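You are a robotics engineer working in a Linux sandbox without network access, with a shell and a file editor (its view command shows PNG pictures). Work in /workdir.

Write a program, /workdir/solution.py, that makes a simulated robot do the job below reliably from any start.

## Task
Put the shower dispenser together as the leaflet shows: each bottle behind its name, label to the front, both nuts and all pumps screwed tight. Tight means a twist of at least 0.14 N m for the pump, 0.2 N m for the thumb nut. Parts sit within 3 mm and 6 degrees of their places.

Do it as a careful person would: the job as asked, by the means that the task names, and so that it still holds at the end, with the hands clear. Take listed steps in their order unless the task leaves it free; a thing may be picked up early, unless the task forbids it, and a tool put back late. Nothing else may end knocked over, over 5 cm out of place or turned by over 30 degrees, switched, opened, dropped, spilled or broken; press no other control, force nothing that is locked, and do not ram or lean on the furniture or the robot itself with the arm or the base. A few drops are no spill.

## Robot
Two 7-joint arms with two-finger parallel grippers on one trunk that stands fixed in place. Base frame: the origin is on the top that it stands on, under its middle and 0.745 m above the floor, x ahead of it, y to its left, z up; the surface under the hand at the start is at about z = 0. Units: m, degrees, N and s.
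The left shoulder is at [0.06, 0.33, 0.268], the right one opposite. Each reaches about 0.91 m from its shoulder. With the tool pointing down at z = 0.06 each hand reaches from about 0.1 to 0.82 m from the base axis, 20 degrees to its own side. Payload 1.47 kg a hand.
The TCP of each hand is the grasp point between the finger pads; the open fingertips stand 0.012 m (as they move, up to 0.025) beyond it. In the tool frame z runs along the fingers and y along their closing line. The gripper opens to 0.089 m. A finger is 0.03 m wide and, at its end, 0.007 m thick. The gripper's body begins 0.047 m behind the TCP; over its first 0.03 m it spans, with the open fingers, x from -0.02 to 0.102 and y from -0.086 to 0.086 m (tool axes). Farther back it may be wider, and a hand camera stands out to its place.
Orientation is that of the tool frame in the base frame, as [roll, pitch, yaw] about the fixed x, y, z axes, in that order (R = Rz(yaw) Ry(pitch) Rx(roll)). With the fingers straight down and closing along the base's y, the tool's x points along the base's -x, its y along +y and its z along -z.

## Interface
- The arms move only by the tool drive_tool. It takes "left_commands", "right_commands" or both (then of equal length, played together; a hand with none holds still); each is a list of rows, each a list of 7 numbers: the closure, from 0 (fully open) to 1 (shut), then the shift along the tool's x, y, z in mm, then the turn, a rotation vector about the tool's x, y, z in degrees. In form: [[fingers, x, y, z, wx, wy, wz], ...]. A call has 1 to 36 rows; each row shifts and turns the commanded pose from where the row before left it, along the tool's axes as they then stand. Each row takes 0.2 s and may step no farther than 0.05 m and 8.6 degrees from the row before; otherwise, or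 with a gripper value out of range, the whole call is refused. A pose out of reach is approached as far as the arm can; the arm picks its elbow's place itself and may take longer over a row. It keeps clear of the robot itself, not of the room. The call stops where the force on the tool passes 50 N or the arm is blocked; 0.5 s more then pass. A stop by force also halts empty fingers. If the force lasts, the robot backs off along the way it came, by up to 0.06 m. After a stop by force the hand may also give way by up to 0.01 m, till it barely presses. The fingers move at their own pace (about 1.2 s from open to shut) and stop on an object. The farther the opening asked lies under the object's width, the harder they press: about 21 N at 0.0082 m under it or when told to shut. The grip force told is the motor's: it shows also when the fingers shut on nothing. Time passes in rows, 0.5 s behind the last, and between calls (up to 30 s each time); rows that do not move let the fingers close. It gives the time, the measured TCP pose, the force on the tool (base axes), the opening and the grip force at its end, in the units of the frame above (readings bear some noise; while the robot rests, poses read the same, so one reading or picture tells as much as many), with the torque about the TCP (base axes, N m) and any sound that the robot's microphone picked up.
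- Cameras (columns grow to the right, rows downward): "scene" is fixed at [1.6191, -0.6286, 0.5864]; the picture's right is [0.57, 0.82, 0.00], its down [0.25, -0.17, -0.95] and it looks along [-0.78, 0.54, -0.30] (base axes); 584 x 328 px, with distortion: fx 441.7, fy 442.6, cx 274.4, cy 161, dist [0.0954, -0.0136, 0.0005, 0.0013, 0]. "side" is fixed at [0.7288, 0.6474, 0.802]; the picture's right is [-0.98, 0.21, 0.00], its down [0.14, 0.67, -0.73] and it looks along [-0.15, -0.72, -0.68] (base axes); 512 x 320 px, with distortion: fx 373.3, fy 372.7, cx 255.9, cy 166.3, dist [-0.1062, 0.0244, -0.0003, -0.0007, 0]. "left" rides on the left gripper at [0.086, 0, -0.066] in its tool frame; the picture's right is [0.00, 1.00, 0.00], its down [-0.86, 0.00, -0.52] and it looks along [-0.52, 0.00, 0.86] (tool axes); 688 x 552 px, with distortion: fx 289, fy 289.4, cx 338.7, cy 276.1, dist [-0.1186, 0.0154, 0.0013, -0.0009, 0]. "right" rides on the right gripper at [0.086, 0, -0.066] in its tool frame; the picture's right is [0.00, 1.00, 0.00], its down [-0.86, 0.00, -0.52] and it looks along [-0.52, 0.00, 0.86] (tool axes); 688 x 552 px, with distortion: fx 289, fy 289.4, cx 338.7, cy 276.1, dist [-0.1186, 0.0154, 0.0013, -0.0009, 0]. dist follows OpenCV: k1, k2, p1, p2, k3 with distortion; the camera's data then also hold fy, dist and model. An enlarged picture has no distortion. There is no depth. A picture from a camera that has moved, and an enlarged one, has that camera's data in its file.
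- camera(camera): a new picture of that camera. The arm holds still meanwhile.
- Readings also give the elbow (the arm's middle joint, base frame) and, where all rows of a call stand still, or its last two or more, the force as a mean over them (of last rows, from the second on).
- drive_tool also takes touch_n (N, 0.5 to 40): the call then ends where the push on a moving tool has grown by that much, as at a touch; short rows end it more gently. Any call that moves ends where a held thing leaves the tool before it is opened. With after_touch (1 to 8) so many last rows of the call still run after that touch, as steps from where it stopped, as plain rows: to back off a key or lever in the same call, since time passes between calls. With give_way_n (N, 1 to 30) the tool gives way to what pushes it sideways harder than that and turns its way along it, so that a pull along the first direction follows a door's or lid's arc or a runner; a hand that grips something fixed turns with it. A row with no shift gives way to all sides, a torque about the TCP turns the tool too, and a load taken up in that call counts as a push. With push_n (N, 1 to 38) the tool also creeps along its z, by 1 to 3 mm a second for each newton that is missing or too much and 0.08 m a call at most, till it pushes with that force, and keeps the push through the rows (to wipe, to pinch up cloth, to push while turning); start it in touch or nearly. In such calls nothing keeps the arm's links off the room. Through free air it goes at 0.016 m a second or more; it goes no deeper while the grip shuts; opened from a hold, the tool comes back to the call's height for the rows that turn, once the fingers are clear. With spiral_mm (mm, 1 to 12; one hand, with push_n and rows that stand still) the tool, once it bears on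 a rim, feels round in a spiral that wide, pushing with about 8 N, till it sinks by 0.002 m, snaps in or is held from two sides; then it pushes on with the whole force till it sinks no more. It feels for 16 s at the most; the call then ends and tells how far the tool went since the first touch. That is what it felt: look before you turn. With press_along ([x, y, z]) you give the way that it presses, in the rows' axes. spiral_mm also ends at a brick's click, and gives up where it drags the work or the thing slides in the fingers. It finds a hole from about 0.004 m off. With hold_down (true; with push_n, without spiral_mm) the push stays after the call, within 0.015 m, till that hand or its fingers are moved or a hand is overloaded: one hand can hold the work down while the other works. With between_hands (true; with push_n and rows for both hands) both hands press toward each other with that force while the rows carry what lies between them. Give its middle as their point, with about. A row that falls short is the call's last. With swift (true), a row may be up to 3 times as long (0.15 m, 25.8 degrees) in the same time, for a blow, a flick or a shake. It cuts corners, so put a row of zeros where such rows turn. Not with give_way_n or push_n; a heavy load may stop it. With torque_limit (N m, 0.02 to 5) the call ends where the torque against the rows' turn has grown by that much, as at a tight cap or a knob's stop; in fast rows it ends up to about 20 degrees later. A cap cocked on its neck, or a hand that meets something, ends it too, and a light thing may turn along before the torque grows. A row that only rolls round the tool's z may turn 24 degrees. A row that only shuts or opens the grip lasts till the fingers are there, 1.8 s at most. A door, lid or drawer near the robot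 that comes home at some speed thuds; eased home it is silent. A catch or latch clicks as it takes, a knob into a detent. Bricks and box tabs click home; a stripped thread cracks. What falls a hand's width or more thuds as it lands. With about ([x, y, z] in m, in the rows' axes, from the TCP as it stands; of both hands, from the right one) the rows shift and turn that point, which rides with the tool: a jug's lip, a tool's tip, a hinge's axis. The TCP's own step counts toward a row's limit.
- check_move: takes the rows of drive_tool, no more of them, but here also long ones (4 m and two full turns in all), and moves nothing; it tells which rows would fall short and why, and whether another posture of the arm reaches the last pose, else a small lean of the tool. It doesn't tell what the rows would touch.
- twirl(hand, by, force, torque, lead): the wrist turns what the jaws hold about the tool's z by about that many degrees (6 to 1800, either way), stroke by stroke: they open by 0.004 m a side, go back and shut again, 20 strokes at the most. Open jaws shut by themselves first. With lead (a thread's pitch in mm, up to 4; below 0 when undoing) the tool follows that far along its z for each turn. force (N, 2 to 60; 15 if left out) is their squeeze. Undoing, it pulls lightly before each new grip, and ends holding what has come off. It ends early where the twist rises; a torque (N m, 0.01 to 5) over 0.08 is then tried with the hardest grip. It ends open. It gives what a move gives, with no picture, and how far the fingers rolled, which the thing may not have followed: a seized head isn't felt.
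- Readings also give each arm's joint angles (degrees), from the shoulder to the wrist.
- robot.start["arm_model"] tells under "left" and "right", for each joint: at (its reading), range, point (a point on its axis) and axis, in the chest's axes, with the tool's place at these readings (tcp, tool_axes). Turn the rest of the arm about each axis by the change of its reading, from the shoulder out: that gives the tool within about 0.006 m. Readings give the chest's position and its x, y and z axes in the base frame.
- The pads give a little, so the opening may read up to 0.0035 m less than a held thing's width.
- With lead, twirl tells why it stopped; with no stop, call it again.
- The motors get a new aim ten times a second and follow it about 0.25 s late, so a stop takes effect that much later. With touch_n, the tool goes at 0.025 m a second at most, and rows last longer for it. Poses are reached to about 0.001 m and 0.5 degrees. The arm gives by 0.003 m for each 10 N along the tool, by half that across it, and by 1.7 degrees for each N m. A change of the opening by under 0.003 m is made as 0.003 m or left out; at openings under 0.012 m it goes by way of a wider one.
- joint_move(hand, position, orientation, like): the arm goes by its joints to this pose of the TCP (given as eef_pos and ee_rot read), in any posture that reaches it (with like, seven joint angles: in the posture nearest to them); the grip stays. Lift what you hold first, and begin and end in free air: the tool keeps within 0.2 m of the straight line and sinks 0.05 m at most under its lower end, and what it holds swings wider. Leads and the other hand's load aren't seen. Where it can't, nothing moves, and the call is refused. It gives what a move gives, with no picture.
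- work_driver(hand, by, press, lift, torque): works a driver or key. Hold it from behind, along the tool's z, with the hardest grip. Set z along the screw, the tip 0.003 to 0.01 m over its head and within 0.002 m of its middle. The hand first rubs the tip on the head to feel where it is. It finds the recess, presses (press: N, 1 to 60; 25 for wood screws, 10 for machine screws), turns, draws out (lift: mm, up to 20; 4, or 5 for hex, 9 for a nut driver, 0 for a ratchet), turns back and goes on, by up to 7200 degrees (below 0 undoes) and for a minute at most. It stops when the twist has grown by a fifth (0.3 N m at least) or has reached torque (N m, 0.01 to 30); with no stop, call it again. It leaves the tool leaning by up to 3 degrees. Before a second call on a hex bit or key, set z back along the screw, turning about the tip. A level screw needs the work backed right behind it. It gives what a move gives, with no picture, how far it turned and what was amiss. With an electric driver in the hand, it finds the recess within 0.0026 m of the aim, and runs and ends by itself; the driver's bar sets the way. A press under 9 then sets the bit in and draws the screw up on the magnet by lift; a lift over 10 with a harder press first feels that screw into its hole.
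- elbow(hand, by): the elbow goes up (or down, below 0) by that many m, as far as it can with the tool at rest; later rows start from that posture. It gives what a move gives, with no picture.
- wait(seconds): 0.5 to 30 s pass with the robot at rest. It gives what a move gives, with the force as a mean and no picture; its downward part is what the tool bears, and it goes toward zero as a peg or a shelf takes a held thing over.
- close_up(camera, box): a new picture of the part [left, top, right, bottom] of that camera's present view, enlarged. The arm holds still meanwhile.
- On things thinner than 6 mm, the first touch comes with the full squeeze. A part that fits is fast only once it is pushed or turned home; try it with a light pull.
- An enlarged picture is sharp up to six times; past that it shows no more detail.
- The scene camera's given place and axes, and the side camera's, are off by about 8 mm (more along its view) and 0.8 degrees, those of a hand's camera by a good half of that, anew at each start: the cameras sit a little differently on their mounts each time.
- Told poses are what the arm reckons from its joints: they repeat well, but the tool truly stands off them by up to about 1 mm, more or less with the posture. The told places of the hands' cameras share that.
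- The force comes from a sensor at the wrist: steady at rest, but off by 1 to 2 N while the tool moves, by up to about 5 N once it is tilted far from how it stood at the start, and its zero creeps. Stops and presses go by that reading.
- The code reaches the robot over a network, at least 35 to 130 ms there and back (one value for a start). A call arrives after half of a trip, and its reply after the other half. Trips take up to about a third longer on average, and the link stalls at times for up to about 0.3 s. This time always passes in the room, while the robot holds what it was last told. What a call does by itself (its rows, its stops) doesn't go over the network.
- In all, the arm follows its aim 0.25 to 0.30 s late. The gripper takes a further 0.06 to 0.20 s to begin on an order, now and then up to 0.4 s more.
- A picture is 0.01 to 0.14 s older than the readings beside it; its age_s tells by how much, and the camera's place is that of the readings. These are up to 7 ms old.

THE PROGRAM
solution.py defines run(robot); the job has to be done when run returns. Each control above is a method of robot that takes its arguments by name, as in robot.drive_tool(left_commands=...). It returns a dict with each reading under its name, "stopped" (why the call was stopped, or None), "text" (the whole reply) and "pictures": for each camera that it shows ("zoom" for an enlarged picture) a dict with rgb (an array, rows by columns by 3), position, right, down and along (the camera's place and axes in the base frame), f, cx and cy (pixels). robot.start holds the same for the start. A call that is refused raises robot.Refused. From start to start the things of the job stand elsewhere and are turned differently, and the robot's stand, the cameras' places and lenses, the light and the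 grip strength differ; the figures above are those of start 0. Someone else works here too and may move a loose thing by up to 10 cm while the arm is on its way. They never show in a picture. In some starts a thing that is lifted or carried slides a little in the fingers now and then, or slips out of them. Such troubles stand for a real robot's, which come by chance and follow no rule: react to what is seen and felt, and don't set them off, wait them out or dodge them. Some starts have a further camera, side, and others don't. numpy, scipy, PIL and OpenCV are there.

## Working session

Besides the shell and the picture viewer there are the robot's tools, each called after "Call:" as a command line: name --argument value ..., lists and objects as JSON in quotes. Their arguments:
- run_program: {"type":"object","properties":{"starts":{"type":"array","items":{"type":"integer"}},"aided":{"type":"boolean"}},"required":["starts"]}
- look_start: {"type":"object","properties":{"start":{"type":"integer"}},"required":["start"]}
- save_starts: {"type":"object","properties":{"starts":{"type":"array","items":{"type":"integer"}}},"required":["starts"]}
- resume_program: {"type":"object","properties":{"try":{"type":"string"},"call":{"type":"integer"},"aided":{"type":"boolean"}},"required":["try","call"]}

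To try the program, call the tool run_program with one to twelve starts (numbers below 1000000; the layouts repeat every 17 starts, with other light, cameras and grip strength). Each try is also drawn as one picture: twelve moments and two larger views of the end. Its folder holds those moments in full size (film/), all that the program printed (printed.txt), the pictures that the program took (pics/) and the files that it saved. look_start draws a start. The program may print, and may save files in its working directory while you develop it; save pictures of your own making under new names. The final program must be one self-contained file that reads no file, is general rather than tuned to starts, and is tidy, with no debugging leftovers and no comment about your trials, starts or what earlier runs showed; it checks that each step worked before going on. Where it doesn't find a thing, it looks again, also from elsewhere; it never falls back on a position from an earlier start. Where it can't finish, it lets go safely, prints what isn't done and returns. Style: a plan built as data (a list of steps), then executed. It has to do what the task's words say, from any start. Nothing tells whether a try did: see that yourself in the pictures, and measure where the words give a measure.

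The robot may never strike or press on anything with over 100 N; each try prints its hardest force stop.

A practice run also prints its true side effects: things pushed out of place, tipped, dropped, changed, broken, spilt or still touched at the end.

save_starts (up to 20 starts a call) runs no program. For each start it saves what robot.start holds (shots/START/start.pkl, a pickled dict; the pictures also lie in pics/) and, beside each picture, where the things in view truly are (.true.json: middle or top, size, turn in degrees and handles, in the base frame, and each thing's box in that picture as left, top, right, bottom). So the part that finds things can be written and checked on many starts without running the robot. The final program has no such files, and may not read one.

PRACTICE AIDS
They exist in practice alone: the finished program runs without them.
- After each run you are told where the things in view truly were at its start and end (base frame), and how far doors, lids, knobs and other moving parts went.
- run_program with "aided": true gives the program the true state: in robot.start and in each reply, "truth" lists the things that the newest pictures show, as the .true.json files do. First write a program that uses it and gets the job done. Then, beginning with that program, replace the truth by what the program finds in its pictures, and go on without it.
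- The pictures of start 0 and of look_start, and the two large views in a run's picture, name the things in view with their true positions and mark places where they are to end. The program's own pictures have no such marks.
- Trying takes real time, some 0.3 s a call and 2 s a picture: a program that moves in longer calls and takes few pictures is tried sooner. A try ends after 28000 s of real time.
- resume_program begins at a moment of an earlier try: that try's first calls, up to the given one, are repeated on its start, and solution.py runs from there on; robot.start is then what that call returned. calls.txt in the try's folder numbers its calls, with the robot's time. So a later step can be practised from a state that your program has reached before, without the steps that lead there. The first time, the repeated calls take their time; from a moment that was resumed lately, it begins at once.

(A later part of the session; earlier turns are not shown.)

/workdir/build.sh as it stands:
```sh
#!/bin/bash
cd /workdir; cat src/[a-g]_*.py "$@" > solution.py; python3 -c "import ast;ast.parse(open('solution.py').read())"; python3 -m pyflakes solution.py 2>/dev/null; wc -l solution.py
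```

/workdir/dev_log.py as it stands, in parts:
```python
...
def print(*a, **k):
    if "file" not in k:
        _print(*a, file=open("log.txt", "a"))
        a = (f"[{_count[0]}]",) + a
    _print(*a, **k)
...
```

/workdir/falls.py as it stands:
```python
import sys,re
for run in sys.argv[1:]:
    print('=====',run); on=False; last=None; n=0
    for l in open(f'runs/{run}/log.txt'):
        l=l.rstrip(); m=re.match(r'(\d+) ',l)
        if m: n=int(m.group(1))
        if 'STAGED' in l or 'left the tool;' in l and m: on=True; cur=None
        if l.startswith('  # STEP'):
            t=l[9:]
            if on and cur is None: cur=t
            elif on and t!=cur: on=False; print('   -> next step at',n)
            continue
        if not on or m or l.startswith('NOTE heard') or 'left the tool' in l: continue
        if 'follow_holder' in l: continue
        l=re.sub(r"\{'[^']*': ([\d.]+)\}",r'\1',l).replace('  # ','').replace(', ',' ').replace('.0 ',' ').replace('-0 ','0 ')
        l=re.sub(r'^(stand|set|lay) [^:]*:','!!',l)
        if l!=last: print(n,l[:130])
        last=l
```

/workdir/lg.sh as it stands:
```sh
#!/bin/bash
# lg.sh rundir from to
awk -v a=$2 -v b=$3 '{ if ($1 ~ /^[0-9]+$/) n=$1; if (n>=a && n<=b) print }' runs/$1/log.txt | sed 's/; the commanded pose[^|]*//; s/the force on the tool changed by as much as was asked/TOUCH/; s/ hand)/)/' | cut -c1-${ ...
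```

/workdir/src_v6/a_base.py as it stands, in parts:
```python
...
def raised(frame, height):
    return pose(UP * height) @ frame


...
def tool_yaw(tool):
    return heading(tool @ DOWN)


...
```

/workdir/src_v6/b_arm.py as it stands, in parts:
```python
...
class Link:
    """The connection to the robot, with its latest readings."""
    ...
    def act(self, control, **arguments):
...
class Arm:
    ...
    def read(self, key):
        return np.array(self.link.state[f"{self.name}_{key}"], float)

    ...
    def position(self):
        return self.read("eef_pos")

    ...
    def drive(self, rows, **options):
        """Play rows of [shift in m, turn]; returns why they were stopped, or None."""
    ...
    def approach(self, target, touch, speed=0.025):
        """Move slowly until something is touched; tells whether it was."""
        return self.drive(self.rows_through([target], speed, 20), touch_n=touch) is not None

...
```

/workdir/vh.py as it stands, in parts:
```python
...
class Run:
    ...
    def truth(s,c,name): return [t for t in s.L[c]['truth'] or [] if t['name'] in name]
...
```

```bash
cd /workdir && python3 falls.py 029_start6 | head -120
```

```text
===== 029_start6
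118 STAGED FALL of thumb nut 1 [0.457 0.045 0.201]
128 find thumb nut 1 True 0.84 ('at' [97.3 73.2 13 13.2 89 -13.2])
140 find thumb nut 1 True 0.23 [-1.1 0.3 -0.3 4.1 0.4 0.0]
140 recheck thumb nut 2 0.95 0.95 [0.3 0.1 0 0 0 1.1]
147 recheck thumb nut 1 0.93 0.93 [0 -0.3 1.5 -0.7 0 -0.0]
149 !! the fingers met something on the way to the thumb nut 1
162 find thumb nut 1 True 0.79 ('at' [97.2 73.9 13.9 16.8 89.2 -16.7])
174 find thumb nut 1 True 0.35 [-0.7 -0.4 0.2 -1.1 0.1 0.0]
174 recheck thumb nut 2 0.96 0.96 [0.1 0 0 0 0 0.5]
181 recheck thumb nut 1 0.88 0.88 [0.1 -0.7 1.3 0 0.1 -0.0]
183 !! the fingers met something on the way to the thumb nut 1
196 find thumb nut 1 True 0.59 ('at' [97.1 73.7 14.4 15.6 89.7 -15.3])
208 find thumb nut 1 True 0.28 [-0.2 -0.2 0.2 -0.4 0.1 0.0]
208 recheck thumb nut 2 0.96 0.96 [-0.1 0.2 0 0 0 0.5]
212 recheck thumb nut 1 0.95 0.95 [0 -0.3 0.5 -0.5 0.1 0.0]
214 !! the fingers met something on the way to the thumb nut 1
223 find thumb nut 1 True 0.78 ('at' [97 73.3 14.1 15.1 90 -14.8])
235 find thumb nut 1 True 0.3 [-0.6 0.3 0.2 0.7 0 0.0]
235 recheck thumb nut 2 0.95 0.95 [-0.3 0 0 0 0 0.7]
241 recheck thumb nut 1 0.91 0.91 [0 -1.2 0.7 -0.4 0 -0.0]
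243 !! the fingers met something on the way to the thumb nut 1
244 GAVE UP set thumb nut 1 on its thread
   -> next step at 244
270 STAGED FALL of pump 1 [0.447 0.088 0.297]
279 find pump 1 False 0.16 None
287 find pump 1 True 0.17 ('at' [69.3 20.6 16.5 -58.3 -74.3 -52.1])
300 find pump 1 True 0.15 [2 -0.1 -0.2 -1.9 -0.8 -5.1]
306 recheck pump 1 0.3 0.3 [0 0 0 0 0 -0.0]
306 !! the pump 1 is not where it was seen
315 find pump 1 True 0.16 ('at' [69.2 19.8 16.8 -57.9 -76.2 -55.2])
327 find pump 1 True 0.25 [1.1 0.3 0.1 0.7 -0.2 -0.2]
330 recheck pump 1 0.55 0.55 [-0.1 0.3 -0.7 -0.9 0 0.5]
336 in_fingers pump 1 None 0.61 [-1.9 0.4 0.4 -0.1 1.4 0.6]
351 find pump 1 True 0.26 ('at' [160.1 110.6 17.2 -33.3 -86.4 -32.0])
365 find pump 1 True 0.73 [1 -0.2 -0.1 -0.3 -0.9 -1.1]
368 recheck pump 1 0.62 0.62 [0 -0.1 0.2 0.1 0 -0.0]
370 !! the fingers met something on the way to the pump 1
379 find pump 1 True 0.8 ('at' [160.1 110.7 17.5 -35.6 -85.4 -28.6])
393 find pump 1 True 0.21 [1.2 -0.3 0 -0.7 -1 -4.3]
393 recheck pump 3 0.94 0.94 [0.2 -0.2 0 0 0 0.1]
395 recheck pump 1 0.71 0.71 [-0.1 0 -1.1 -0.3 0.1 0.0]
401 in_fingers pump 1 None 0.27 [-0.3 -0.2 1.1 0.9 0 -2.4]
414 find pump 1 True 0.31 ('at' [159 131 15.2 94.4 45 -105.9])
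427 find pump 1 True 0.16 [-2.8 -0.2 -0.1 0.9 3.6 54.9]
434 recheck pump 1 0.53 0.53 [0.4 0.2 0.8 0.4 0.3 0.0]
444 in_fingers pump 1 None 0.07 [-0.8 1.6 -0.5 -0.8 -0.7 -0.0]
460 find pump 1 True 0.35 ('at' [2.7 -68.1 140.2 -2.1 13.4 43.0])
470 find pump 1 True 0.79 [-0.8 0.2 0.5 -0.2 0.5 0.6]
476 recheck pump 1 0.9 0.9 [1.5 0 0.2 0.3 0.5 -0.1]
482 in_fingers pump 1 None 0.26 [-0.8 -0.3 0.4 0.5 -0.2 0.0]
489 !! the left hand did not arrive (it met something)
494 in_fingers pump 1 None 0.13 [0 0 0 0 0 -0.0]
510 find pump 1 True 0.26 ('at' [-0.2 -71.5 140.5 10.9 -10.2 22.5])
522 find pump 1 True 0.79 [0.3 -0.1 0.4 -0.2 -0.3 -0.1]
524 recheck pump 1 0.76 0.76 [1 -0.5 -0.2 0.1 0.4 0.2]
530 in_fingers pump 1 None 0.21 [-3.3 -0.3 -1.9 -0.5 0.4 0.1]
534 in_fingers pump 1 None 0.14 [0.1 0.3 0.1 0.4 0.3 0.0]
534 follow_neck shampoo bottle None 0.58 [0.1 0 0 0 0 0.0]
539 recheck pump 1 0.8 0.8 [0.8 -0.3 -0.2 0 0 0.2]
   -> next step at 539
550 STAGED FALL of pump 2 [0.526 0.119 0.296]
559 find pump 2 True 0.28 ('at' [67.5 229.2 51.2 -63.6 -26.8 -99.1])
572 find pump 2 True 0.18 [1.8 -0.6 0.3 -1 0.5 179.9]
572 recheck pump 3 0.87 0.87 [-0.1 -0.2 0.1 0 0 0.3]
576 recheck pump 2 0.78 0.78 [0 -0.5 0.2 -0.4 0.1 0.2]
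579 !! the fingers did not close on the pump 2
590 find pump 2 True 0.26 ('at' [64.4 230.3 51.5 -64.8 -26.2 -92.6])
604 find pump 2 True 0.05 [1.1 -0.1 0.4 -0.2 -0.9 165.5]
604 recheck pump 3 0.89 0.89 [0 0.2 0 0 0 0.1]
610 recheck pump 2 0.78 0.78 [-0.3 -0.7 -0.5 0.2 0 -0.1]
613 !! the fingers did not close on the pump 2
626 find pump 2 True 0.22 ('at' [65.5 230.8 51.4 -62.4 -29 -91.9])
639 find pump 2 True 0.08 [0.8 -0.3 0.3 -0.1 -0.7 165.7]
639 recheck pump 3 0.88 0.88 [-0.1 0.3 0.1 0 0 -0.2]
643 recheck pump 2 0.62 0.62 [0 -0.4 -0.3 0.2 -0.3 -0.1]
646 !! the fingers did not close on the pump 2
656 find pump 2 True 0.22 ('at' [68.2 229.4 51.8 -66 -27.6 -102.0])
670 find pump 2 True 0.13 [0.8 0 -0.1 -1.8 -0.3 174.9]
670 recheck pump 3 0.9 0.9 [0.2 -0.1 0.1 0 0 -0.0]
672 recheck pump 2 0.67 0.67 [-0.1 -0.1 -0.4 0.7 0 -0.3]
678 in_fingers pump 2 None 0.42 [12.5 -2.4 -6.5 -0.3 0.1 0.0]
690 find pump 2 True 0.22 ('at' [118.2 178.8 17.1 -87.9 -49.8 83.1])
703 find pump 2 True 0.29 [-0.3 -0.7 0 0.5 -0.2 1.2]
707 recheck pump 2 0.74 0.74 [-0.5 0.4 -0.6 -0.2 -0.2 0.2]
713 in_fingers pump 2 None 0.15 [1.3 1.2 0.8 -0.2 0.3 0.0]
725 find pump 2 True 0.33 ('at' [165.7 158.6 17.3 -88 -50.3 83.9])
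738 find pump 2 True 0.21 [-0.1 -0.2 0 1.2 -0.4 -3.6]
743 recheck pump 2 0.5 0.5 [-0.4 0.2 0.2 0 0.5 -0.0]
753 in_fingers pump 2 None 0.15 [0 0 0 0 0 -0.0]
769 find pump 2 True 0.89 ('at' [1.4 0.3 137.4 0 0 -178.8])
781 find pump 2 True 0.16 [0.1 0 0.7 0 0 -0.2]
787 recheck pump 2 0.85 0.85 [-1.3 1 0 0 0 0.4]
793 in_fingers pump 2 None 0.1 [1.8 0.3 -0.8 0.1 -0.7 -0.2]
797 in_fingers pump 2 None 0.19 [0 -0.1 -0.1 0.1 -0.3 0.2]
797 follow_neck shower gel bottle None 0.59 [-1.5 0.4 0 0 0 -0.0]
802 recheck pump 2 0.68 0.68 [-0.3 0.9 0.2 0 0 3.3]
   -> next step at 802
815 STAGED FALL of pump 3 [0.461 0.09 0.301]
824 find pump 3 False 0.27 None
832 find pump 3 False 0.11 None
843 find pump 3 False 0.16 None
855 find pump 3 False 0.28 None
855 !! the pump 3 is not to be found
864 find pump 3 False 0.26 None
872 find pump 3 False 0.18 None
883 find pump 3 False 0.24 None
894 find pump 3 True 0.02 ('at' [-21.7 -155.2 111.1 0 0 -55.4])
906 find pump 3 False 0.22 None
906 !! the pump 3 is not to be found
917 find pump 3 False 0.23 None
925 find pump 3 False 0.18 None
936 find pump 3 False 0.2 None
947 find pump 3 False 0.32 None
947 !! the pump 3 is not to be found
956 find pump 3 False 0.22 None
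964 find pump 3 False 0.1 None
975 find pump 3 False 0.2 None
986 find pump 3 False 0.26 None
986 !! the pump 3 is not to be found
```

```bash
cd /workdir && ./lg.sh 029_start6 145 149 250; ./lg.sh 029_start6 180 183 250;  ./lg.sh 029_start6 211 214 250; ./lg.sh 029_start6 240 243 250; ./lg.sh 029_start6 367 370 250; ./lg.sh 029_start6 476 492 220
```

```text
145 253 r elbow 0 {'by': 0.2} [0.5731, -0.0638, 0.3199] [179.7, -60.2, 114.5] F [0.6, 0.5, 0.7] M [-0.12, 0.0, 0.1] op 0.0416 0.1 j [-4, 14, 51, -112] right hand out of reach, approached as far as the arm can: row 1
146 256 r drive 9  [0.5722, -0.0631, 0.0742] [179.7, -60.3, 114.5] F [0.8, 0.7, 0.8] M [-0.14, 0.02, 0.14] op 0.0416 0.1 j [-1, 12, 50, -134] 
147 camera right take<grasp_for_goal
  # recheck thumb nut 1 0.93 {'thumb nut 1': 0.93} [0.0, -0.3, 1.5, -0.7, 0.0, -0.0]
148 257 r drive 2  [0.573, -0.0608, 0.0723] [-179.2, -60.3, 114.1] F [0.3, 0.7, 0.7] M [-0.14, -0.02, 0.09] op 0.0416 0.1 j [-1, 12, 50, -133] 
149 260 r drive 16 {'touch_n': 5.0} [0.5526, -0.0187, 0.0461] [179.9, -60.3, 114.9] F [0.4, 1.3, 1.4] M [-0.1, 0.03, 0.09] op 0.0416 0.1 j [2, 14, 52, -134] stopped in row 14 (right): TOUCH
set thumb nut 1 on its thread: the fingers met something on the way to the thumb nut 1
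180 307 r drive 8  [0.561, -0.0352, 0.1056] [-179.8, 30.4, -65.3] F [0.4, 0.5, 0.3] M [-0.08, 0.03, 0.04] op 0.0416 0.1 j [7, 16, 27, 70] 
181 camera right take<grasp_for_goal
  # recheck thumb nut 1 0.88 {'thumb nut 1': 0.88} [0.1, -0.7, 1.3, 0.0, 0.1, -0.0]
182 308 r drive 2  [0.5607, -0.0352, 0.1007] [-179.7, 30.9, -64.8] F [0.3, 0.5, 0.3] M [-0.08, 0.03, 0.04] op 0.0416 0.1 j [6, 17, 27, 69] 
183 311 r drive 15 {'touch_n': 5.0} [0.5478, -0.007, 0.0497] [-179.9, 30.4, -65.2] F [0.7, 0.2, 1.1] M [-0.05, 0.05, 0.04] op 0.0416 0.0 j [9, 18, 27, 70] stopped in row 15 (right): TOUCH
set thumb nut 1 on its thread: the fingers met something on the way to the thumb nut 1
211 359 l drive 8  [0.5414, 0.0073, 0.1147] [-179.9, 0.7, -64.2] F [-0.2, 0.0, 0.3] M [0.0, -0.03, 0.0] op 0.0412 0.1 j [35, -1, 0, -30] 
212 camera left take<grasp_for_goal
  # recheck thumb nut 1 0.95 {'thumb nut 1': 0.95} [0.0, -0.3, 0.5, -0.5, 0.1, 0.0]
213 360 l drive 2  [0.5421, 0.0058, 0.1097] [-179.9, 0.7, -63.7] F [-0.1, -0.2, 0.1] M [0.02, -0.01, 0.01] op 0.0412 0.1 j [35, -1, 0, -30] 
214 364 l drive 15 {'touch_n': 5.0} [0.541, 0.0073, 0.0454] [179.9, 0.7, -63.8] F [-0.8, 0.1, 1.6] M [0.02, 0.03, -0.02] op 0.0416 0.4 j [34, 0, 0, -30] stopped in row 15 (left): TOUCH
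set thumb nut 1 on its thread: the fingers met something on the way to the thumb nut 1
240 407 r drive 8  [0.5417, 0.0066, 0.1149] [-179.9, 0.9, -64.6] F [-0.5, 0.0, 0.1] M [0.01, -0.08, 0.0] op 0.0416 0.0 j [36, -1, 2, 98] 
241 camera right take<grasp_for_goal
  # recheck thumb nut 1 0.91 {'thumb nut 1': 0.91} [0.0, -1.2, 0.7, -0.4, 0.0, -0.0]
242 408 r drive 2  [0.541, 0.0067, 0.1103] [179.7, 1.0, -64.1] F [-0.4, -0.4, 0.0] M [0.07, -0.06, 0.0] op 0.0416 0.0 j [35, -1, 2, 98] 
243 412 r drive 16 {'touch_n': 5.0} [0.5406, 0.0071, 0.0451] [179.5, 0.9, -64.1] F [-0.5, 0.0, 0.9] M [-0.01, -0.03, 0.0] op 0.0416 0.0 j [36, -1, 2, 98] stopped in row 16 (right): TOUCH
set thumb nut 1 on its thread: the fingers met something on the way to the thumb nut 1
367 617 l drive 2  [0.6018, 0.0661, 0.1045] [-179.9, -31.8, -87.1] F [0.3, 0.0, -0.6] M [-0.07, 0.03, -0.03] op 0.0484 0.1 j [18, 1, 45, -102] 
368 camera left take<grasp_for_goal
  # recheck pump 1 0.62 {'pump 1': 0.62} [-0.0, -0.1, 0.2, 0.1, -0.0, -0.0]
369 618 l drive 2  [0.6015, 0.0639, 0.1001] [-179.9, -31.8, -86.6] F [0.3, 0.2, -0.7] M [-0.09, 0.02, -0.03] op 0.0484 0.2 j [18, 1, 45, -102] 
370 622 l drive 15 {'touch_n': 5.0} [0.6029, 0.0311, 0.0457] [180.0, -31.8, -86.6] F [0.4, 0.2, -0.9] M [-0.09, 0.03, -0.04] op 0.0484 0.1 j [19, 4, 48, -103] stopped in row 15 (left): TOUCH
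set pump 1 on its thread: the fingers met something on the way to the pump 1
476 camera left take<fit_part
  # recheck pump 1 0.9 {'pump 1': 0.9} [1.5, 0.0, 0.2, 0.3, 0.5, -0.1]
477 789 l drive 2  [0.3911, -0.0156, 0.2439] [-176.9, 13.7, -0.7] F [0.5, 0.1, 0.3] M [-0.03, 0.05, 0.01] op 0.0484 0.0 j [30, 14, 4, 42] 
478 793 l drive 15 {'touch_n': 5.0} [0.374, -0.0124, 0.1755] [-176.9, 13.7, -0.8] F [0.4, 0.2, 0.1] M [-0.05, 0.05, 0.01] op 0.0484 0.1 j [35, 10, 6, 41] 
479 794 l drive 1  [0.374, -0.0122, 0.1757] [-176.7, 13.7, -0.7] F [0.4, 0.5, 0.3] M [-0.05, 0.05, 0.01] op 0.0328 24.7 j [35, 10, 5, 41] 
480 797 l drive 10  [0.3741, -0.0121, 0.2909] [-176.5, 14.1, -0.7] F [0.3, 0.4, -0.1] M [-0.07, 0.03, 0.01] op 0.0328 25.3 j [34, 10, 6, 43] 
481 800 l drive 10  [0.3653, -0.0097, 0.2975] [179.9, -0.2, -47.0] F [0.6, 0.2, -0.5] M [-0.05, 0.09, -0.01] op 0.0328 25.0 j [35, 12, 1, 0] 
482 camera left look_at_load<seat
  # in_fingers pump 1 None {'pump 1': 0.26} [-0.8, -0.3, 0.4, 0.5, -0.2, 0.0]
  # follow_holder holder None {'holder': 0.96} [0.5, 0.5, 0.0, 0.0, -0.0, -0.0]
483 801 l drive 2  [0.3665, -0.0098, 0.2871] [179.5, -0.1, -46.9] F [0.4, 0.4, -0.4] M [-0.07, 0.04, 0.0] op 0.0328 25.1 j [35, 12, 1, 0] 
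484 802 l drive 6 {'touch_n': 2.0} [0.3666, -0.0104, 0.279] [179.5, 0.0, -46.9] F [0.6, 0.4, 0.6] M [-0.04, 0.08, -0.01] op 0.0328 24.8 j [35, 12, 1, 0] stopped in row 4 (left): TOUCH
485 804 l drive 2  [0.3663, -0.0105, 0.2865] [179.8, 0.3, -47.0] F [0.4, 0.3, -0.2] M [-0.06, 0.05, -0.01] op 0.0328 24.9 j [35, 12, 1, 0] 
486 805 l drive 2  [0.3695, -0.015, 0.2865] [179.8, 0.2, -47.0] F [0.5, 0.4, -0.3] M [-0.07, 0.06, -0.01] op 0.0328 25.0 j [35, 13, 1, 0] 
487 806 l drive 6 {'touch_n': 2.0} [0.3697, -0.0146, 0.2649] [179.8, 0.3, -47.0] F [0.5, 0.3, 0.0] M [-0.05, 0.07, -0.01] op 0.0328 24.7 j [35, 13, 1, 0] 
488 809 l drive 7  [0.3684, -0.0124, 0.2266] [179.7, -0.9, -46.9] F [-1.8, 3.3, 21.0] M [0.01, 0.1, -0.01] op 0.0312 24.8 j [35, 13, 1, 0] 
489 810 l drive 2  [0.3686, -0.0126, 0.2265] [179.7, -0.9, -46.9] F [-1.6, 3.1, 20.5] M [-0.02, 0.09, -0.01] op 0.0312 24.7 j [35, 13, 1, 0] 
set pump 1 on its thread: the left hand did not arrive (it met something)
490 812 l drive 10  [0.3668, -0.0108, 0.328] [179.6, 0.0, -46.9] F [0.5, 0.5, -0.6] M [-0.09, 0.06, 0.0] op 0.0312 25.1 j [34, 13, 1, 0] 
491 813 l drive 2  [0.3667, -0.0107, 0.3277] [179.6, 0.0, -46.9] F [0.5, 0.4, -0.5] M [-0.07, 0.06, 0.0] op 0.0312 24.5 j [34, 13, 1, 0] 
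492 815 l drive 5  [0.3686, -0.0131, 0.3419] [179.8, -0.7, -46.9] F [0.3, 0.3, -0.5] M [-0.06, 0.04, -0.01] op 0.0312 24.6 j [34, 13, 1, 0] 
```

```bash
cd /workdir && python3 - <<'E'
import json
for run in ('029_start10','029_start6','029_start13'):
    print(run); last=None
    for l in open(f'runs/{run}/truth.jsonl'):
        d=json.loads(l)
        t=d['truth'] or []
        for x in t:
            if x.get('name','').startswith('shampoo') and 'centre' in x:
                m=[round(v,3) for v in x['centre']]
                if last is None or max(abs(a-b) for a,b in zip(m,last))>0.0025: print(d['call'],d['tag'],m); last=m
E
python3 falls.py 029_start10 | sed -n 1,140p
```

```text
029_start10
5 look_around<find_holder [0.517, -0.303, 0.075]
50 look_at_load<seat [0.464, -0.1, 0.137]
55 check<fit_part [0.464, -0.1, 0.087]
849 look_at_load<seat [0.463, -0.104, 0.112]
891 look_at_load<seat [0.465, -0.106, 0.109]
029_start6
5 look_around<find_holder [0.263, -0.175, 0.075]
53 look_at_load<seat [0.364, -0.01, 0.137]
58 check<fit_part [0.364, -0.01, 0.087]
793 look_at_load<seat [0.361, -0.013, 0.109]
029_start13
5 look_around<find_holder [0.56, -0.288, 0.075]
50 look_at_load<seat [0.514, -0.101, 0.136]
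55 check<fit_part [0.514, -0.1, 0.087]
476 look_at_load<seat [0.561, -0.067, 0.154]
480 look_at_load<seat [0.611, -0.021, 0.08]
487 look_at_load<set_aside [0.58, -0.035, 0.141]
497 look_around<search [0.668, 0.087, 0.048]
557 look_around<search [0.671, 0.089, 0.048]
===== 029_start10
79 STAGED FALL of hand soap bottle [0.592 -0.271 0.304]
88 find hand soap bottle True 0.36 ('at' [192.9 -368.8 14.7 52.9 -77.4 54.2])
97 find hand soap bottle True 0.2 [0 0.1 -0.7 0 0.5 -0.3]
102 recheck hand soap bottle 0.81 0.81 [-0.1 0 0.4 0.2 0.3 -0.2]
117 find hand soap bottle True 0.14 ('at' [192.4 -368.2 14.7 52.8 -76.8 54.0])
122 recheck hand soap bottle 0.84 0.84 [0.5 -0.2 0.5 -0.1 -0.3 0.0]
132 in_fingers hand soap bottle None 0.19 [-1.9 0.1 -3.2 -0.2 0.2 0.2]
145 find hand soap bottle True 0.41 ('at' [149.4 -316.2 -0.6 0 0 90.4])
149 recheck hand soap bottle 0.93 0.93 [0 -0.2 -0.1 0 0 -0.3]
155 in_fingers hand soap bottle None 0.8 [0.2 0.1 0.6 0.1 -0.2 -0.5]
160 recheck hand soap bottle 0.77 0.77 [0.9 -0.8 0.5 0 0 0.2]
   -> next step at 160
171 STAGED FALL of locking bar [0.606 -0.03 0.189]
181 find locking bar True 1 ('at' [142.1 0.9 12 0 0 -0.1])
187 recheck locking bar 0.99 0.99 [-0.1 0.3 0 0 0 -0.0]
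193 in_fingers locking bar None 0.94 [-0.6 0.2 0.2 0.2 0 -0.1]
198 recheck locking bar 0.95 0.95 [0.2 -0.6 -0.2 0 0 0.2]
   -> next step at 198
367 STAGED FALL of thumb nut 2 [0.47 0.089 0.199]
377 find thumb nut 2 True 0.91 ('at' [44.1 170.8 15.9 26.6 178 0.2])
390 find thumb nut 2 True 0.77 [0.1 0 -1.4 0 -0.1 -0.3]
390 recheck pump 1 0.95 0.95 [-0.1 -0.2 0 0 0 -1.0]
390 recheck pump 2 0.95 0.95 [-0.1 -0.2 0 0 0 -0.9]
390 recheck pump 3 0.95 0.95 [-0.1 -0.1 0 0 0 0.2]
393 recheck thumb nut 2 0.58 0.58 [-1 -0.6 0 0 0 0.0]
399 in_fingers thumb nut 2 None 0.19 [0 -0.7 0.1 0.2 -0.1 0.0]
411 find thumb nut 2 True 0.97 ('at' [109.4 120.8 15.9 26 178 -0.0])
424 find thumb nut 2 True 0.73 [0.1 0 -1.3 0.2 0 -12.1]
431 recheck thumb nut 2 0.73 0.73 [-0.1 -1.6 0.1 0 0 0.1]
441 in_fingers thumb nut 2 None 0.19 [-0.7 -0.9 -1.1 -0.2 0 -0.0]
456 find thumb nut 2 True 0.88 ('at' [110.8 117.2 13 -89.6 12.1 11.4])
469 find thumb nut 2 True 0.42 [-0.4 -1.3 0.4 0 -0.4 75.1]
473 recheck thumb nut 2 0.93 0.93 [0 0 -0.4 -0.4 -0.1 0.0]
479 in_fingers thumb nut 2 None 0.09 [1.8 0.4 0.4 -0.1 0.1 -0.0]
494 find thumb nut 2 True 0.5 ('at' [110.5 -129.2 12.7 -69.1 69.3 69.4])
508 find thumb nut 2 True 0.41 [-1.3 -0.2 0.1 0 0.2 -0.0]
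510 recheck thumb nut 2 0.94 0.94 [0.1 -0.3 1 -0.1 0.1 -0.0]
525 find thumb nut 2 True 0.97 ('at' [109.3 -131.5 0.3 0 0 -6.0])
537 find thumb nut 2 True 0.83 [0.1 -0.2 1.1 -1.2 -0.3 7.4]
541 recheck thumb nut 2 0.91 0.91 [0.6 0 0 0 0 0.6]
555 find thumb nut 2 True 0.97 ('at' [110.6 -133.2 0 0 0 -9.7])
567 find thumb nut 2 True 0.8 [-0.1 0 1.5 0 0 5.0]
569 recheck thumb nut 2 0.92 0.92 [0.7 -0.2 0 0 0 0.8]
584 find thumb nut 2 True 0.97 ('at' [111.3 -132.4 0.2 0 0 -9.0])
598 find thumb nut 2 True 0.78 [-0.1 -0.1 1.1 0 0 5.6]
602 recheck thumb nut 2 0.68 0.68 [0.7 0 0 0 0 0.7]
608 in_fingers thumb nut 2 None 0.13 [0.2 -0.6 -1.2 0.5 -0.1 -0.0]
613 recheck thumb nut 2 0.93 0.93 [-0.2 0.4 -0.1 0 0 0.0]
   -> next step at 613
645 STAGED FALL of pump 2 [0.48 0.055 0.297]
655 find pump 2 True 0.38 ('at' [206.7 229.6 11.9 79.5 -17.3 -90.0])
668 find pump 2 True 0.22 [-0.7 0.6 0.6 -0.1 -0.9 3.6]
668 recheck pump 3 0.96 0.96 [-0.1 0 0.1 0 0 -0.2]
672 recheck pump 2 0.61 0.61 [0.3 0.5 -1 -0.4 0.6 0.2]
675 !! the fingers did not close on the pump 2
685 find pump 2 True 0.91 ('at' [206.6 229.5 11.4 79.8 -15.9 -91.4])
698 find pump 2 True 0.01 [-0.8 1 0.5 0.1 -1 4.6]
698 recheck pump 3 0.93 0.93 [0.3 0 -0.1 0 0 0.3]
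702 recheck pump 2 0.74 0.74 [0.1 -0.2 0.4 0.2 0 -0.3]
704 !! the fingers met something on the way to the pump 2
713 find pump 2 True 0.89 ('at' [207.8 228.5 11.3 79.2 -20.7 -91.0])
725 find pump 2 True 0.31 [-1 0.9 0.6 -1.1 -0.4 -0.3]
725 recheck pump 3 0.95 0.95 [0 0 0 0 0 0.5]
727 recheck pump 2 0.54 0.54 [0.3 0.4 -0.5 -0.3 0.3 0.1]
733 in_fingers pump 2 None 0.07 [0 0 0 0 0 0.0]
746 find pump 2 True 0.06 ('at' [157.9 165.4 17 88.4 -44.1 -78.7])
759 find pump 2 True 0.17 [-0.2 0.7 -0.1 1.1 0 0.7]
763 recheck pump 2 0.71 0.71 [0.3 0.1 -0.1 -0.2 0.4 0.1]
769 in_fingers pump 2 None 0.18 [1.2 -0.8 0.6 0.4 -0.4 0.0]
781 find pump 2 True 0.2 ('at' [161.9 170.6 16.4 91.7 -19.2 -56.6])
794 find pump 2 True 0.19 [-0.7 0.7 -0.1 -1.2 0 -1.0]
799 recheck pump 2 0.59 0.59 [0.6 0.2 0.5 0.2 0.3 -0.0]
809 in_fingers pump 2 None 0.07 [0 0 0 0 0 -0.0]
825 find pump 2 True 0.3 ('at' [0.3 0.1 137.2 0 0 -60.3])
839 find pump 2 True 0.21 [0.5 0.2 0.7 0.8 -1.9 0.7]
843 recheck pump 2 0.78 0.78 [1.1 -0.3 -0.1 -0.2 0.2 -0.7]
849 in_fingers pump 2 None 0.22 [-1.3 -0.6 -0.6 -0.3 0.3 -0.2]
853 in_fingers pump 2 None 0.17 [-0.4 0 -0.1 -0.1 0.4 -0.1]
853 follow_neck shower gel bottle None 0.52 [0.8 -0.5 0 0 0 0.0]
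859 recheck pump 2 0.79 0.79 [3.5 3.1 -0.5 0 0 1.7]
867 find pump 2 True 0.93 ('at' [6.6 2.6 139.5 0 0 0.4])
879 find pump 2 True 0.18 [-0.5 -0.4 0.7 -1.3 1.2 -0.5]
879 !! the pump 2 does not sit as it should
885 recheck pump 2 0.77 0.77 [0.3 -0.2 0 0 0 -0.8]
891 in_fingers pump 2 None 0.28 [-0.4 0 -1 -0.2 0.3 0.1]
895 in_fingers pump 2 None 0.12 [-0.3 -0.1 -0.1 -0.6 0.3 0.0]
895 follow_neck shower gel bottle None 0.51 [-0.7 0 0.1 0 0 0.0]
900 recheck pump 2 0.49 0.49 [-0.4 0.7 0.5 0 0 0.3]
908 find pump 2 True 0.44 ('at' [1.3 -0.2 137.8 -4.5 -0.8 1.4])
920 find pump 2 True 0.28 [0.2 -0.4 0.8 -0.7 -0.6 -0.5]
920 !! the pump 2 does not sit as it should
920 GAVE UP set pump 2 on its thread
   -> next step at 920
```

```bash
cd /workdir && grep -n "" runs/029_start13/calls.txt | sed -n '1,3p;470,478p' | cut -c1-160; cat > dev_exp3.py <<'E'

def run(robot):
    link = Link(robot); arm = Arm(link, "left"); arm.closure = 1.0
    def say(tag):
        print(tag, arm.position.round(4), round(tool_yaw(arm.tool), 1), "F", arm.read("contact_force"), "M", arm.read("moment"), arm.opening)
    def truth():
        r = link.act("camera", camera="left")
        print([(x["name"][:8], x.get("centre"), x.get("yaw"), x.get("tilt")) for x in r["truth"] if x["name"].startswith(("pump", "hand"))])
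    say("start"); truth()
    arm.drive([np.zeros(6)] * 4); say("rest")
    print(arm.approach(raised(arm.aim, 0.012), touch=1.5, speed=0.01)); say("pull"); truth()
    for k in range(5):
        arm.drive([np.array([0, 0, 0, 0, 0, -3.0])] * 3 + [np.zeros(6)] * 3); say("undo")
        stopped = arm.approach(raised(arm.aim, 0.012), touch=1.5, speed=0.01); say(f"pull {stopped}"); truth()
        if not stopped: break
E
./build.sh dev_exp3.py
```

```text
1:1 1.3 s drive_tool
2:2 4.8 s joint_move
3:3 5.8 s drive_tool
470:470 760.4 s camera
471:471 761.5 s drive_tool
472:472 765.1 s drive_tool
473:473 766.5 s drive_tool
474:474 769.1 s drive_tool
475:475 771.2 s drive_tool
476:476 771.3 s camera
477:477 772.4 s drive_tool
478:478 774.2 s drive_tool
1807 solution.py
```

Call:
resume_program --try "029_start13" --call 473 --aided true

```text
start 13: the program ran to its end; ended at 785 s after 19 calls; force stops 0; side effects: sd shampoo pump is still touched; picture: runs/030_start13/film.png
truly, at the start (base frame, m): shampoo bottle middle [0.56, -0.288, 0.075], turned 96.0 degrees; shower gel bottle middle [0.47, -0.23, 0.075], turned 82.0 degrees; hand soap bottle middle [0.645, -0.315, 0.075], turned -92.0 degrees; locking bar middle [0.655, -0.03, 0.024], turned 90.0 degrees; pump middle [0.635, 0.247, 0.091], turned -180.0 degrees; pump middle [0.56, 0.247, 0.091], turned -180.0 degrees; pump middle [0.485, 0.247, 0.091], turned -180.0 degrees; thumb nut middle [0.658, 0.16, 0.017], turned 86.0 degrees; thumb nut middle [0.57, 0.16, 0.017], turned 90.0 degrees; red t-shirt middle [0.54, 0.786, 0.028], its own corners (two of the hem, then the upper outer ends) [[0.603, 0.768, 0.002], [0.574, 0.855, 0.002], [0.544, 0.882, 0.001], [0.584, 0.704, 0.001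]], the middle of its top edge [0.44, 0.807, 0.002], 20% lying open; shower dispenser leaflet middle [0.238, 0.081, 0.133], turned 83.0 degrees; dispenser holder middle [0.515, -0.03, 0.077], turned 90.0 degrees
truly, at the end (base frame, m): shampoo bottle middle [0.515, -0.1, 0.087], turned 89.0 degrees; shower gel bottle middle [0.515, -0.03, 0.087], turned 90.0 degrees; hand soap bottle middle [0.515, 0.04, 0.087], turned 92.0 degrees; locking bar middle [0.515, -0.03, 0.129], turned 90.0 degrees; pump middle [0.522, 0.037, 0.117], turned 71.0 degrees; pump middle [0.522, -0.03, 0.116], turned 87.0 degrees; pump middle [0.522, -0.1, 0.116], turned 87.0 degrees; thumb nut middle [0.515, 0.092, 0.146], turned 89.0 degrees; thumb nut middle [0.515, -0.152, 0.146], turned -160.0 degrees; dispenser holder middle [0.515, -0.03, 0.077], turned 90.0 degrees; beige work board middle [0.56, -0.03, 0.061], turned 90.0 degrees; shower dispenser leaflet middle [0.238, 0.081, 0.133], turned 83.0 degrees
start [0.515  0.0387 0.1745] -24.2 F [-0.4  0.4  2.3] M [-0.03 -0.03  0.  ] 0.0329
[('hand soa', [0.515, 0.039, 0.087], 90.0, 0), ('pump', [0.521, 0.036, 0.116], 66.0, 0), ('pump', [0.522, -0.03, 0.116], 87.0, 0), ('pump', [0.522, -0.1, 0.116], 87.0, 0)]
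rest [0.515  0.0387 0.1745] -24.2 F [-0.4  0.4  2.4] M [-0.05 -0.07  0.  ] 0.0329
True
pull [0.5143 0.039  0.1751] -24.2 F [-0.1  0.  -0.7] M [-0.01 -0.03  0.02] 0.0329
[('hand soa', [0.514, 0.039, 0.087], 90.0, 0), ('pump', [0.521, 0.036, 0.117], 66.0, 0), ('pump', [0.522, -0.03, 0.116], 87.0, 0), ('pump', [0.522, -0.1, 0.116], 87.0, 0)]
undo [0.5148 0.0392 0.1749] -16.0 F [0.4 0.2 0.1] M [ 0.02  0.04 -0.4 ] 0.0329
pull True [0.5147 0.0393 0.175 ] -16.0 F [ 0.   0.3 -0.2] M [ 0.01  0.03 -0.29] 0.0329
[('hand soa', [0.515, 0.04, 0.087], 92.0, 0), ('pump', [0.521, 0.037, 0.117], 71.0, 0), ('pump', [0.522, -0.03, 0.116], 87.0, 0), ('pump', [0.522, -0.1, 0.116], 87.0, 0)]
undo [0.5149 0.0393 0.1749] -6.7 F [0.3 0.8 0. ] M [-0.02 -0.04 -0.35] 0.0329
pull True [0.5148 0.0394 0.175 ] -6.6 F [-0.1  1.2 -0.1] M [-0.06  0.06 -0.32] 0.0329
[('hand soa', [0.515, 0.04, 0.087], 92.0, 0), ('pump', [0.521, 0.037, 0.117], 71.0, 0), ('pump', [0.522, -0.03, 0.116], 87.0, 0), ('pump', [0.522, -0.1, 0.116], 87.0, 0)]
undo [0.5149 0.0391 0.1749] 2.7 F [0.2 0.9 0. ] M [ 0.01 -0.03 -0.18] 0.0329
pull True [0.5149 0.0394 0.1754] 2.8 F [-0.1  0.7  0.2] M [ 0.01  0.02 -0.13] 0.0329
[('hand soa', [0.515, 0.04, 0.087], 92.0, 0), ('pump', [0.521, 0.037, 0.117], 71.0, 0), ('pump', [0.522, -0.03, 0.116], 87.0, 0), ('pump', [0.522, -0.1, 0.116], 87.0, 0)]
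undo [0.5148 0.0387 0.1752] 11.3 F [0.4 1.2 0.3] M [ 0.05 -0.02 -0.32] 0.0326
pull True [0.5147 0.039  0.1753] 11.3 F [-0.1  1.2 -0.3] M [-0.02  0.   -0.29] 0.0326
[('hand soa', [0.515, 0.039, 0.087], 92.0, 0), ('pump', [0.522, 0.037, 0.117], 71.0, 0), ('pump', [0.522, -0.03, 0.116], 87.0, 0), ('pump', [0.522, -0.1, 0.116], 87.0, 0)]
undo [0.5145 0.0393 0.1749] 19.8 F [-0.7  2.3  0.4] M [ 0.29  0.06 -0.55] 0.0329
pull True [0.5145 0.0391 0.1749] 19.8 F [-0.5  1.  -0.6] M [ 0.09 -0.04 -0.32] 0.0329
[('hand soa', [0.515, 0.04, 0.087], 92.0, 0), ('pump', [0.522, 0.037, 0.117], 71.0, 0), ('pump', [0.522, -0.03, 0.116], 87.0, 0), ('pump', [0.522, -0.1, 0.116], 87.0, 0)]
```

```bash
cd /workdir && cat > dev_exp3.py <<'E'

def run(robot):
    link = Link(robot); arm = Arm(link, "left"); arm.closure = 1.0
    def say(tag):
        print(tag, arm.position.round(4), round(tool_yaw(arm.tool), 1), "F", arm.read("contact_force"), "M", arm.read("moment"), arm.opening)
    def truth():
        r = link.act("camera", camera="left")
        print("   ", [(x["name"][:8], x.get("centre"), x.get("yaw"), x.get("tilt")) for x in r["truth"] if x["name"].startswith(("pump", "hand"))][:2])
    say("start")
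    print(arm.drive([np.array([0, 0, -0.00003, 0, 0, -3.0])] * 10, torque_limit=0.1)); say("undo"); truth()
    for k in range(5):
        arm.drive([np.array([0, 0, -0.0015, 0, 0, 0])] + [np.zeros(6)] * 4); say("pull"); truth()
E
./build.sh dev_exp3.py
```

```text
1804 solution.py
```

Call:
resume_program --try "029_start13" --call 473 --aided true

```text
start 13: the program ran to its end; ended at 777 s after 12 calls; force stops 0; side effects: sd shampoo pump is still touched; picture: runs/031_start13/film.png
truly, at the start (base frame, m): shampoo bottle middle [0.56, -0.288, 0.075], turned 96.0 degrees; shower gel bottle middle [0.47, -0.23, 0.075], turned 82.0 degrees; hand soap bottle middle [0.645, -0.315, 0.075], turned -92.0 degrees; locking bar middle [0.655, -0.03, 0.024], turned 90.0 degrees; pump middle [0.635, 0.247, 0.091], turned -180.0 degrees; pump middle [0.56, 0.247, 0.091], turned -180.0 degrees; pump middle [0.485, 0.247, 0.091], turned -180.0 degrees; thumb nut middle [0.658, 0.16, 0.017], turned 86.0 degrees; thumb nut middle [0.57, 0.16, 0.017], turned 90.0 degrees; red t-shirt middle [0.54, 0.786, 0.028], its own corners (two of the hem, then the upper outer ends) [[0.603, 0.768, 0.002], [0.574, 0.855, 0.002], [0.544, 0.882, 0.001], [0.584, 0.704, 0.001]], the middle of its top edge [0.44, 0.807, 0.002], 20% lying open; shower dispenser leaflet middle [0.238, 0.081, 0.133], turned 83.0 degrees; dispenser holder middle [0.515, -0.03, 0.077], turned 90.0 degrees
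truly, at the end (base frame, m): shampoo bottle middle [0.515, -0.1, 0.087], turned 89.0 degrees; shower gel bottle middle [0.515, -0.03, 0.087], turned 90.0 degrees; hand soap bottle middle [0.514, 0.04, 0.087], turned 90.0 degrees; locking bar middle [0.514, -0.029, 0.129], turned 90.0 degrees; pump middle [0.521, 0.037, 0.124], turned 69.0 degrees; pump middle [0.522, -0.03, 0.116], turned 87.0 degrees; pump middle [0.522, -0.1, 0.116], turned 87.0 degrees; thumb nut middle [0.515, 0.092, 0.146], turned 89.0 degrees; thumb nut middle [0.515, -0.152, 0.146], turned -160.0 degrees; dispenser holder middle [0.515, -0.03, 0.077], turned 90.0 degrees; beige work board middle [0.56, -0.03, 0.061], turned 90.0 degrees; shower dispenser leaflet middle [0.238, 0.081, 0.133], turned 83.0 degrees
start [0.515  0.0387 0.1745] -24.2 F [-0.4  0.4  2.3] M [-0.03 -0.03  0.  ] 0.0329
stopped in row 4 (left hand): the torque grew by the amount asked; the commanded pose is now the measured one
undo [0.5151 0.0392 0.1745] -18.2 F [0.4 0.1 0.7] M [-0.08 -0.01  0.02] 0.0329
    [('hand soa', [0.515, 0.04, 0.087], 90.0, 0), ('pump', [0.521, 0.037, 0.116], 69.0, 0)]
pull [0.5148 0.0391 0.1753] -18.3 F [-0.1  0.1 -1.4] M [-0.04 -0.02  0.  ] 0.0329
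    [('hand soa', [0.514, 0.04, 0.087], 90.0, 0), ('pump', [0.521, 0.037, 0.117], 69.0, 0)]
pull [0.5151 0.0394 0.177 ] -18.3 F [ 0.   0.1 -1.8] M [ 0.01 -0.01  0.  ] 0.0329
    [('hand soa', [0.514, 0.04, 0.089], 90.0, 0), ('pump', [0.521, 0.037, 0.118], 69.0, 0)]
pull [0.515  0.0394 0.1783] -18.3 F [-0.2 -0.1 -2.2] M [ 0.03 -0.04  0.  ] 0.0329
    [('hand soa', [0.514, 0.04, 0.09], 90.0, 0), ('pump', [0.521, 0.037, 0.12], 69.0, 0)]
pull [0.5149 0.0393 0.1794] -18.3 F [-0.2  0.4 -2.4] M [-0.02  0.    0.  ] 0.0329
    [('hand soa', [0.514, 0.04, 0.091], 90.0, 0), ('pump', [0.521, 0.037, 0.121], 69.0, 0)]
pull [0.5149 0.0394 0.1823] -18.3 F [-0.2  0.3 -0.3] M [-0.04 -0.05  0.  ] 0.0329
    [('hand soa', [0.514, 0.04, 0.087], 90.0, 0), ('pump', [0.521, 0.037, 0.124], 69.0, 0)]
```

```bash
cd /workdir && ./lg.sh 029_start10 198 220 250; python3 - <<'E'
import json
last=None
for l in open('runs/029_start10/truth.jsonl'):
    d=json.loads(l)
    if d['call']>260: break
    m=sorted([(x['centre'],x.get('tilt')) for x in d['truth'] or [] if x.get('name','').startswith('thumb') and 'centre' in x])
    if m!=last and m: print(d['call'],d['tag'],m); last=m
E
```

```text
198 camera left check<fit_part
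  # follow_holder holder None {'holder': 0.79} [0.8, 0.7, 0.0, 0.0, 0.0, -0.0]
  # recheck locking bar 0.95 {'locking bar': 0.95} [0.2, -0.6, -0.2, 0.0, -0.0, 0.2]
  # STEP set thumb nut 1 on its thread
199 328 l drive 5 {'swift': 1.0} [0.4646, -0.0296, 0.3198] [179.8, 0.2, -89.7] F [-0.5, -0.3, -0.5] M [0.05, -0.09, 0.02] op 0.0564 0.0 j [38, 5, -1, -47] 
200 331 l joint 0  [0.2807, 0.3001, 0.42] [-179.8, -0.1, -7.7] F [-0.7, 0.0, -0.2] M [0.0, -0.11, 0.02] op 0.0564 0.1 j [8, 0, 0, 0] 
201 333 r drive 2 {'swift': 1.0} [0.3001, -0.4197, 0.3998] [179.9, 0.1, -20.6] F [0.0, -0.3, 0.2] M [0.06, 0.0, 0.0] op 0.0412 0.0 j [-20, 0, 0, 0] 
202 336 r joint 0  [0.5324, 0.1407, 0.3204] [-179.7, 9.9, -84.8] F [0.3, -0.2, 0.3] M [0.04, 0.03, 0.02] op 0.0412 0.1 j [40, 5, 4, 128] 
203 338 r drive 8  [0.5384, 0.147, 0.112] [179.8, 10.0, -85.1] F [0.2, -0.4, 0.2] M [0.07, 0.02, 0.02] op 0.0412 0.1 j [39, 5, 6, 125] 
204 camera right take<fit_part
  # recheck thumb nut 1 0.94 {'thumb nut 1': 0.94} [-0.3, 0.3, -0.0, -0.0, 0.0, 0.4]
205 340 r drive 2  [0.5375, 0.149, 0.107] [179.8, 10.0, -85.1] F [-0.1, -0.3, 0.2] M [0.05, -0.03, 0.01] op 0.0412 0.1 j [39, 5, 6, 125] 
206 343 r drive 15 {'touch_n': 5.0} [0.5364, 0.1603, 0.0377] [179.8, 10.0, -84.6] F [0.0, -0.3, 0.3] M [0.05, -0.01, 0.02] op 0.0412 0.2 j [40, 5, 6, 124] 
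207 344 r drive 1  [0.5365, 0.1603, 0.0377] [179.8, 10.0, -84.6] F [0.0, -0.3, 0.2] M [0.05, -0.01, 0.02] op 0.0 12.6 j [40, 5, 6, 124] 
set thumb nut 1 on its thread: the fingers did not close on the thumb nut 1
208 346 r drive 1  [0.5365, 0.1603, 0.0377] [179.8, 10.0, -84.6] F [-0.1, -0.3, 0.3] M [0.05, -0.02, 0.02] op 0.0141 0.0 j [40, 5, 6, 124] 
209 347 r drive 5  [0.5378, 0.1501, 0.0978] [179.8, 10.0, -84.6] F [-0.1, -0.4, -0.2] M [0.07, -0.01, 0.01] op 0.0141 0.1 j [40, 4, 6, 124] 
  # STEP set thumb nut 1 on its thread
210 349 r drive 7 {'swift': 1.0} [0.5304, 0.1423, 0.3196] [179.8, 10.0, -84.6] F [0.3, -0.3, 0.5] M [0.05, 0.05, 0.02] op 0.0141 0.1 j [40, 4, 6, 128] 
211 352 r joint 0  [0.2997, -0.4199, 0.3996] [-179.9, -0.2, -20.4] F [-0.2, -0.2, 0.0] M [0.05, -0.04, 0.0] op 0.0141 0.0 j [-20, -1, 0, 0] 
212 354 l drive 2 {'swift': 1.0} [0.2806, 0.3002, 0.4199] [-179.8, -0.1, -7.7] F [-0.8, -0.1, -0.3] M [0.01, -0.12, 0.02] op 0.0883 0.0 j [8, 0, 0, 0] 
213 358 l joint 0  [0.507, 0.226, 0.32] [-179.9, -0.1, 121.8] F [-0.3, -0.2, -0.4] M [0.03, -0.05, 0.01] op 0.0883 0.1 j [8, 4, 0, 135] 
214 camera left look_around<search
215 361 l drive 9 {'swift': 1.0} [0.6014, 0.1943, 0.3197] [-179.9, 0.0, 31.2] F [-0.7, -0.7, -0.1] M [0.11, -0.12, 0.01] op 0.0883 0.1 j [7, 8, -2, 47] 
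216 camera left look_around<search
217 363 l drive 9 {'swift': 1.0} [0.5684, 0.1003, 0.3204] [-179.7, 0.1, -69.4] F [-0.5, -0.2, -0.3] M [0.04, -0.07, 0.02] op 0.0883 0.1 j [7, 22, -7, -41] 
218 camera left look_around<search
219 366 l drive 9 {'swift': 1.0} [0.4747, 0.133, 0.3198] [179.9, 0.2, -160.1] F [-0.6, 0.1, -0.5] M [0.0, -0.11, 0.01] op 0.0883 0.1 j [0, 25, 2, -136] 
220 camera left look_around<search
  # find thumb nut 1 False {'thumb nut 1': 0.83} None
5 look_around<find_holder [([0.538, 0.163, 0.017], 0), ([0.597, 0.179, 0.017], 0)]
214 look_around<search [([0.46, 0.227, 0.017], 0), ([0.597, 0.179, 0.017], 0)]
```

```bash
cd /workdir; for d in runs/0{1,2}*; do f=$d/printed.txt; [ -f $f ] && { n=$(grep -c "did not close\|not where it was seen" $f); s=$(grep -c STAGED $f); c=$(wc -l < $d/calls.txt); echo -n "$(basename $d):$n/$s/$c "; }; done; echo; grep -H "did not close\|not where it was seen" runs/0{1,2}[0-7]*/printed.txt | cut -c1-170 | head -40
```

```text
010_start0:0/0/133 011_start0:0/0/171 012_start0:0/0/225 013_start0:0/0/276 014_start1:0/0/1 015_start1:0/0/3 015_start6:0/0/3 016_start1:0/0/63 016_start6:0/0/328 017_start1:0/0/149 017_start15:0/0/150 017_start2:0/0/147 017_start3:0/0/149 017_start4:0/0/129 017_start5:0/0/148 018_start1:0/0/14 019_start10:0/0/158 019_start11:0/0/161 019_start12:0/0/111 019_start13:0/0/125 019_start14:0/0/162 019_start16:0/0/161 019_start17:0/0/158 019_start18:0/0/43 019_start19:0/0/43 019_start7:0/0/164 019_start8:0/0/43 019_start9:0/0/156 020_start0:0/0/373 020_start6:0/0/393 021_start0:0/0/143 022_start0:0/0/333 023_start0:0/0/218 024_start0:0/0/322 025_start20:0/0/ 025_start21:0/0/378 025_start22:0/0/387 025_start23:0/0/505 025_start24:0/0/ 025_start25:0/0/ 025_start26:0/0/ 025_start27:0/0/379 025_start28:0/0/374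 025_start29:0/0/400 025_start30:0/0/ 025_start31:1/0/401 026_start0:0/3/344 026_start10:0/5/343 026_start15:0/0/490 026_start3:4/3/385 026_start6:0/5/458 026_start8:0/4/325 027_start15:0/0/392 027_start33:0/0/390 027_start34:0/0/381 027_start35:0/0/389 027_start36:0/0/432 027_start37:0/0/395 027_start40:0/0/431 027_start46:0/0/402 028_start1:1/4/947 028_start10:0/3/311 028_start13:0/2/492 028_start15:0/2/604 028_start3:0/1/138 028_start6:0/4/574 028_start8:0/1/155 029_start1:0/4/749 029_start10:2/4/943 029_start13:0/2/584 029_start6:4/4/988 029_start8:0/1/197 
runs/025_start31/printed.txt:[171] set thumb nut 2 on its thread: the fingers did not close on the thumb nut 2
runs/026_start3/printed.txt:[166] set thumb nut 1 on its thread: the fingers did not close on the thumb nut 1
runs/026_start3/printed.txt:[201] set thumb nut 1 on its thread: the fingers did not close on the thumb nut 1
runs/026_start3/printed.txt:[240] set thumb nut 1 on its thread: the fingers did not close on the thumb nut 1
runs/026_start3/printed.txt:[251] set thumb nut 2 on its thread: the fingers did not close on the thumb nut 2bash: runs/025_start20/calls.txt: No such file or directory
bash: runs/025_start24/calls.txt: No such file or directory
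bash: runs/025_start25/calls.txt: No such file or directory
bash: runs/025_start26/calls.txt: No such file or directory
bash: runs/025_start30/calls.txt: No such file or directory
```

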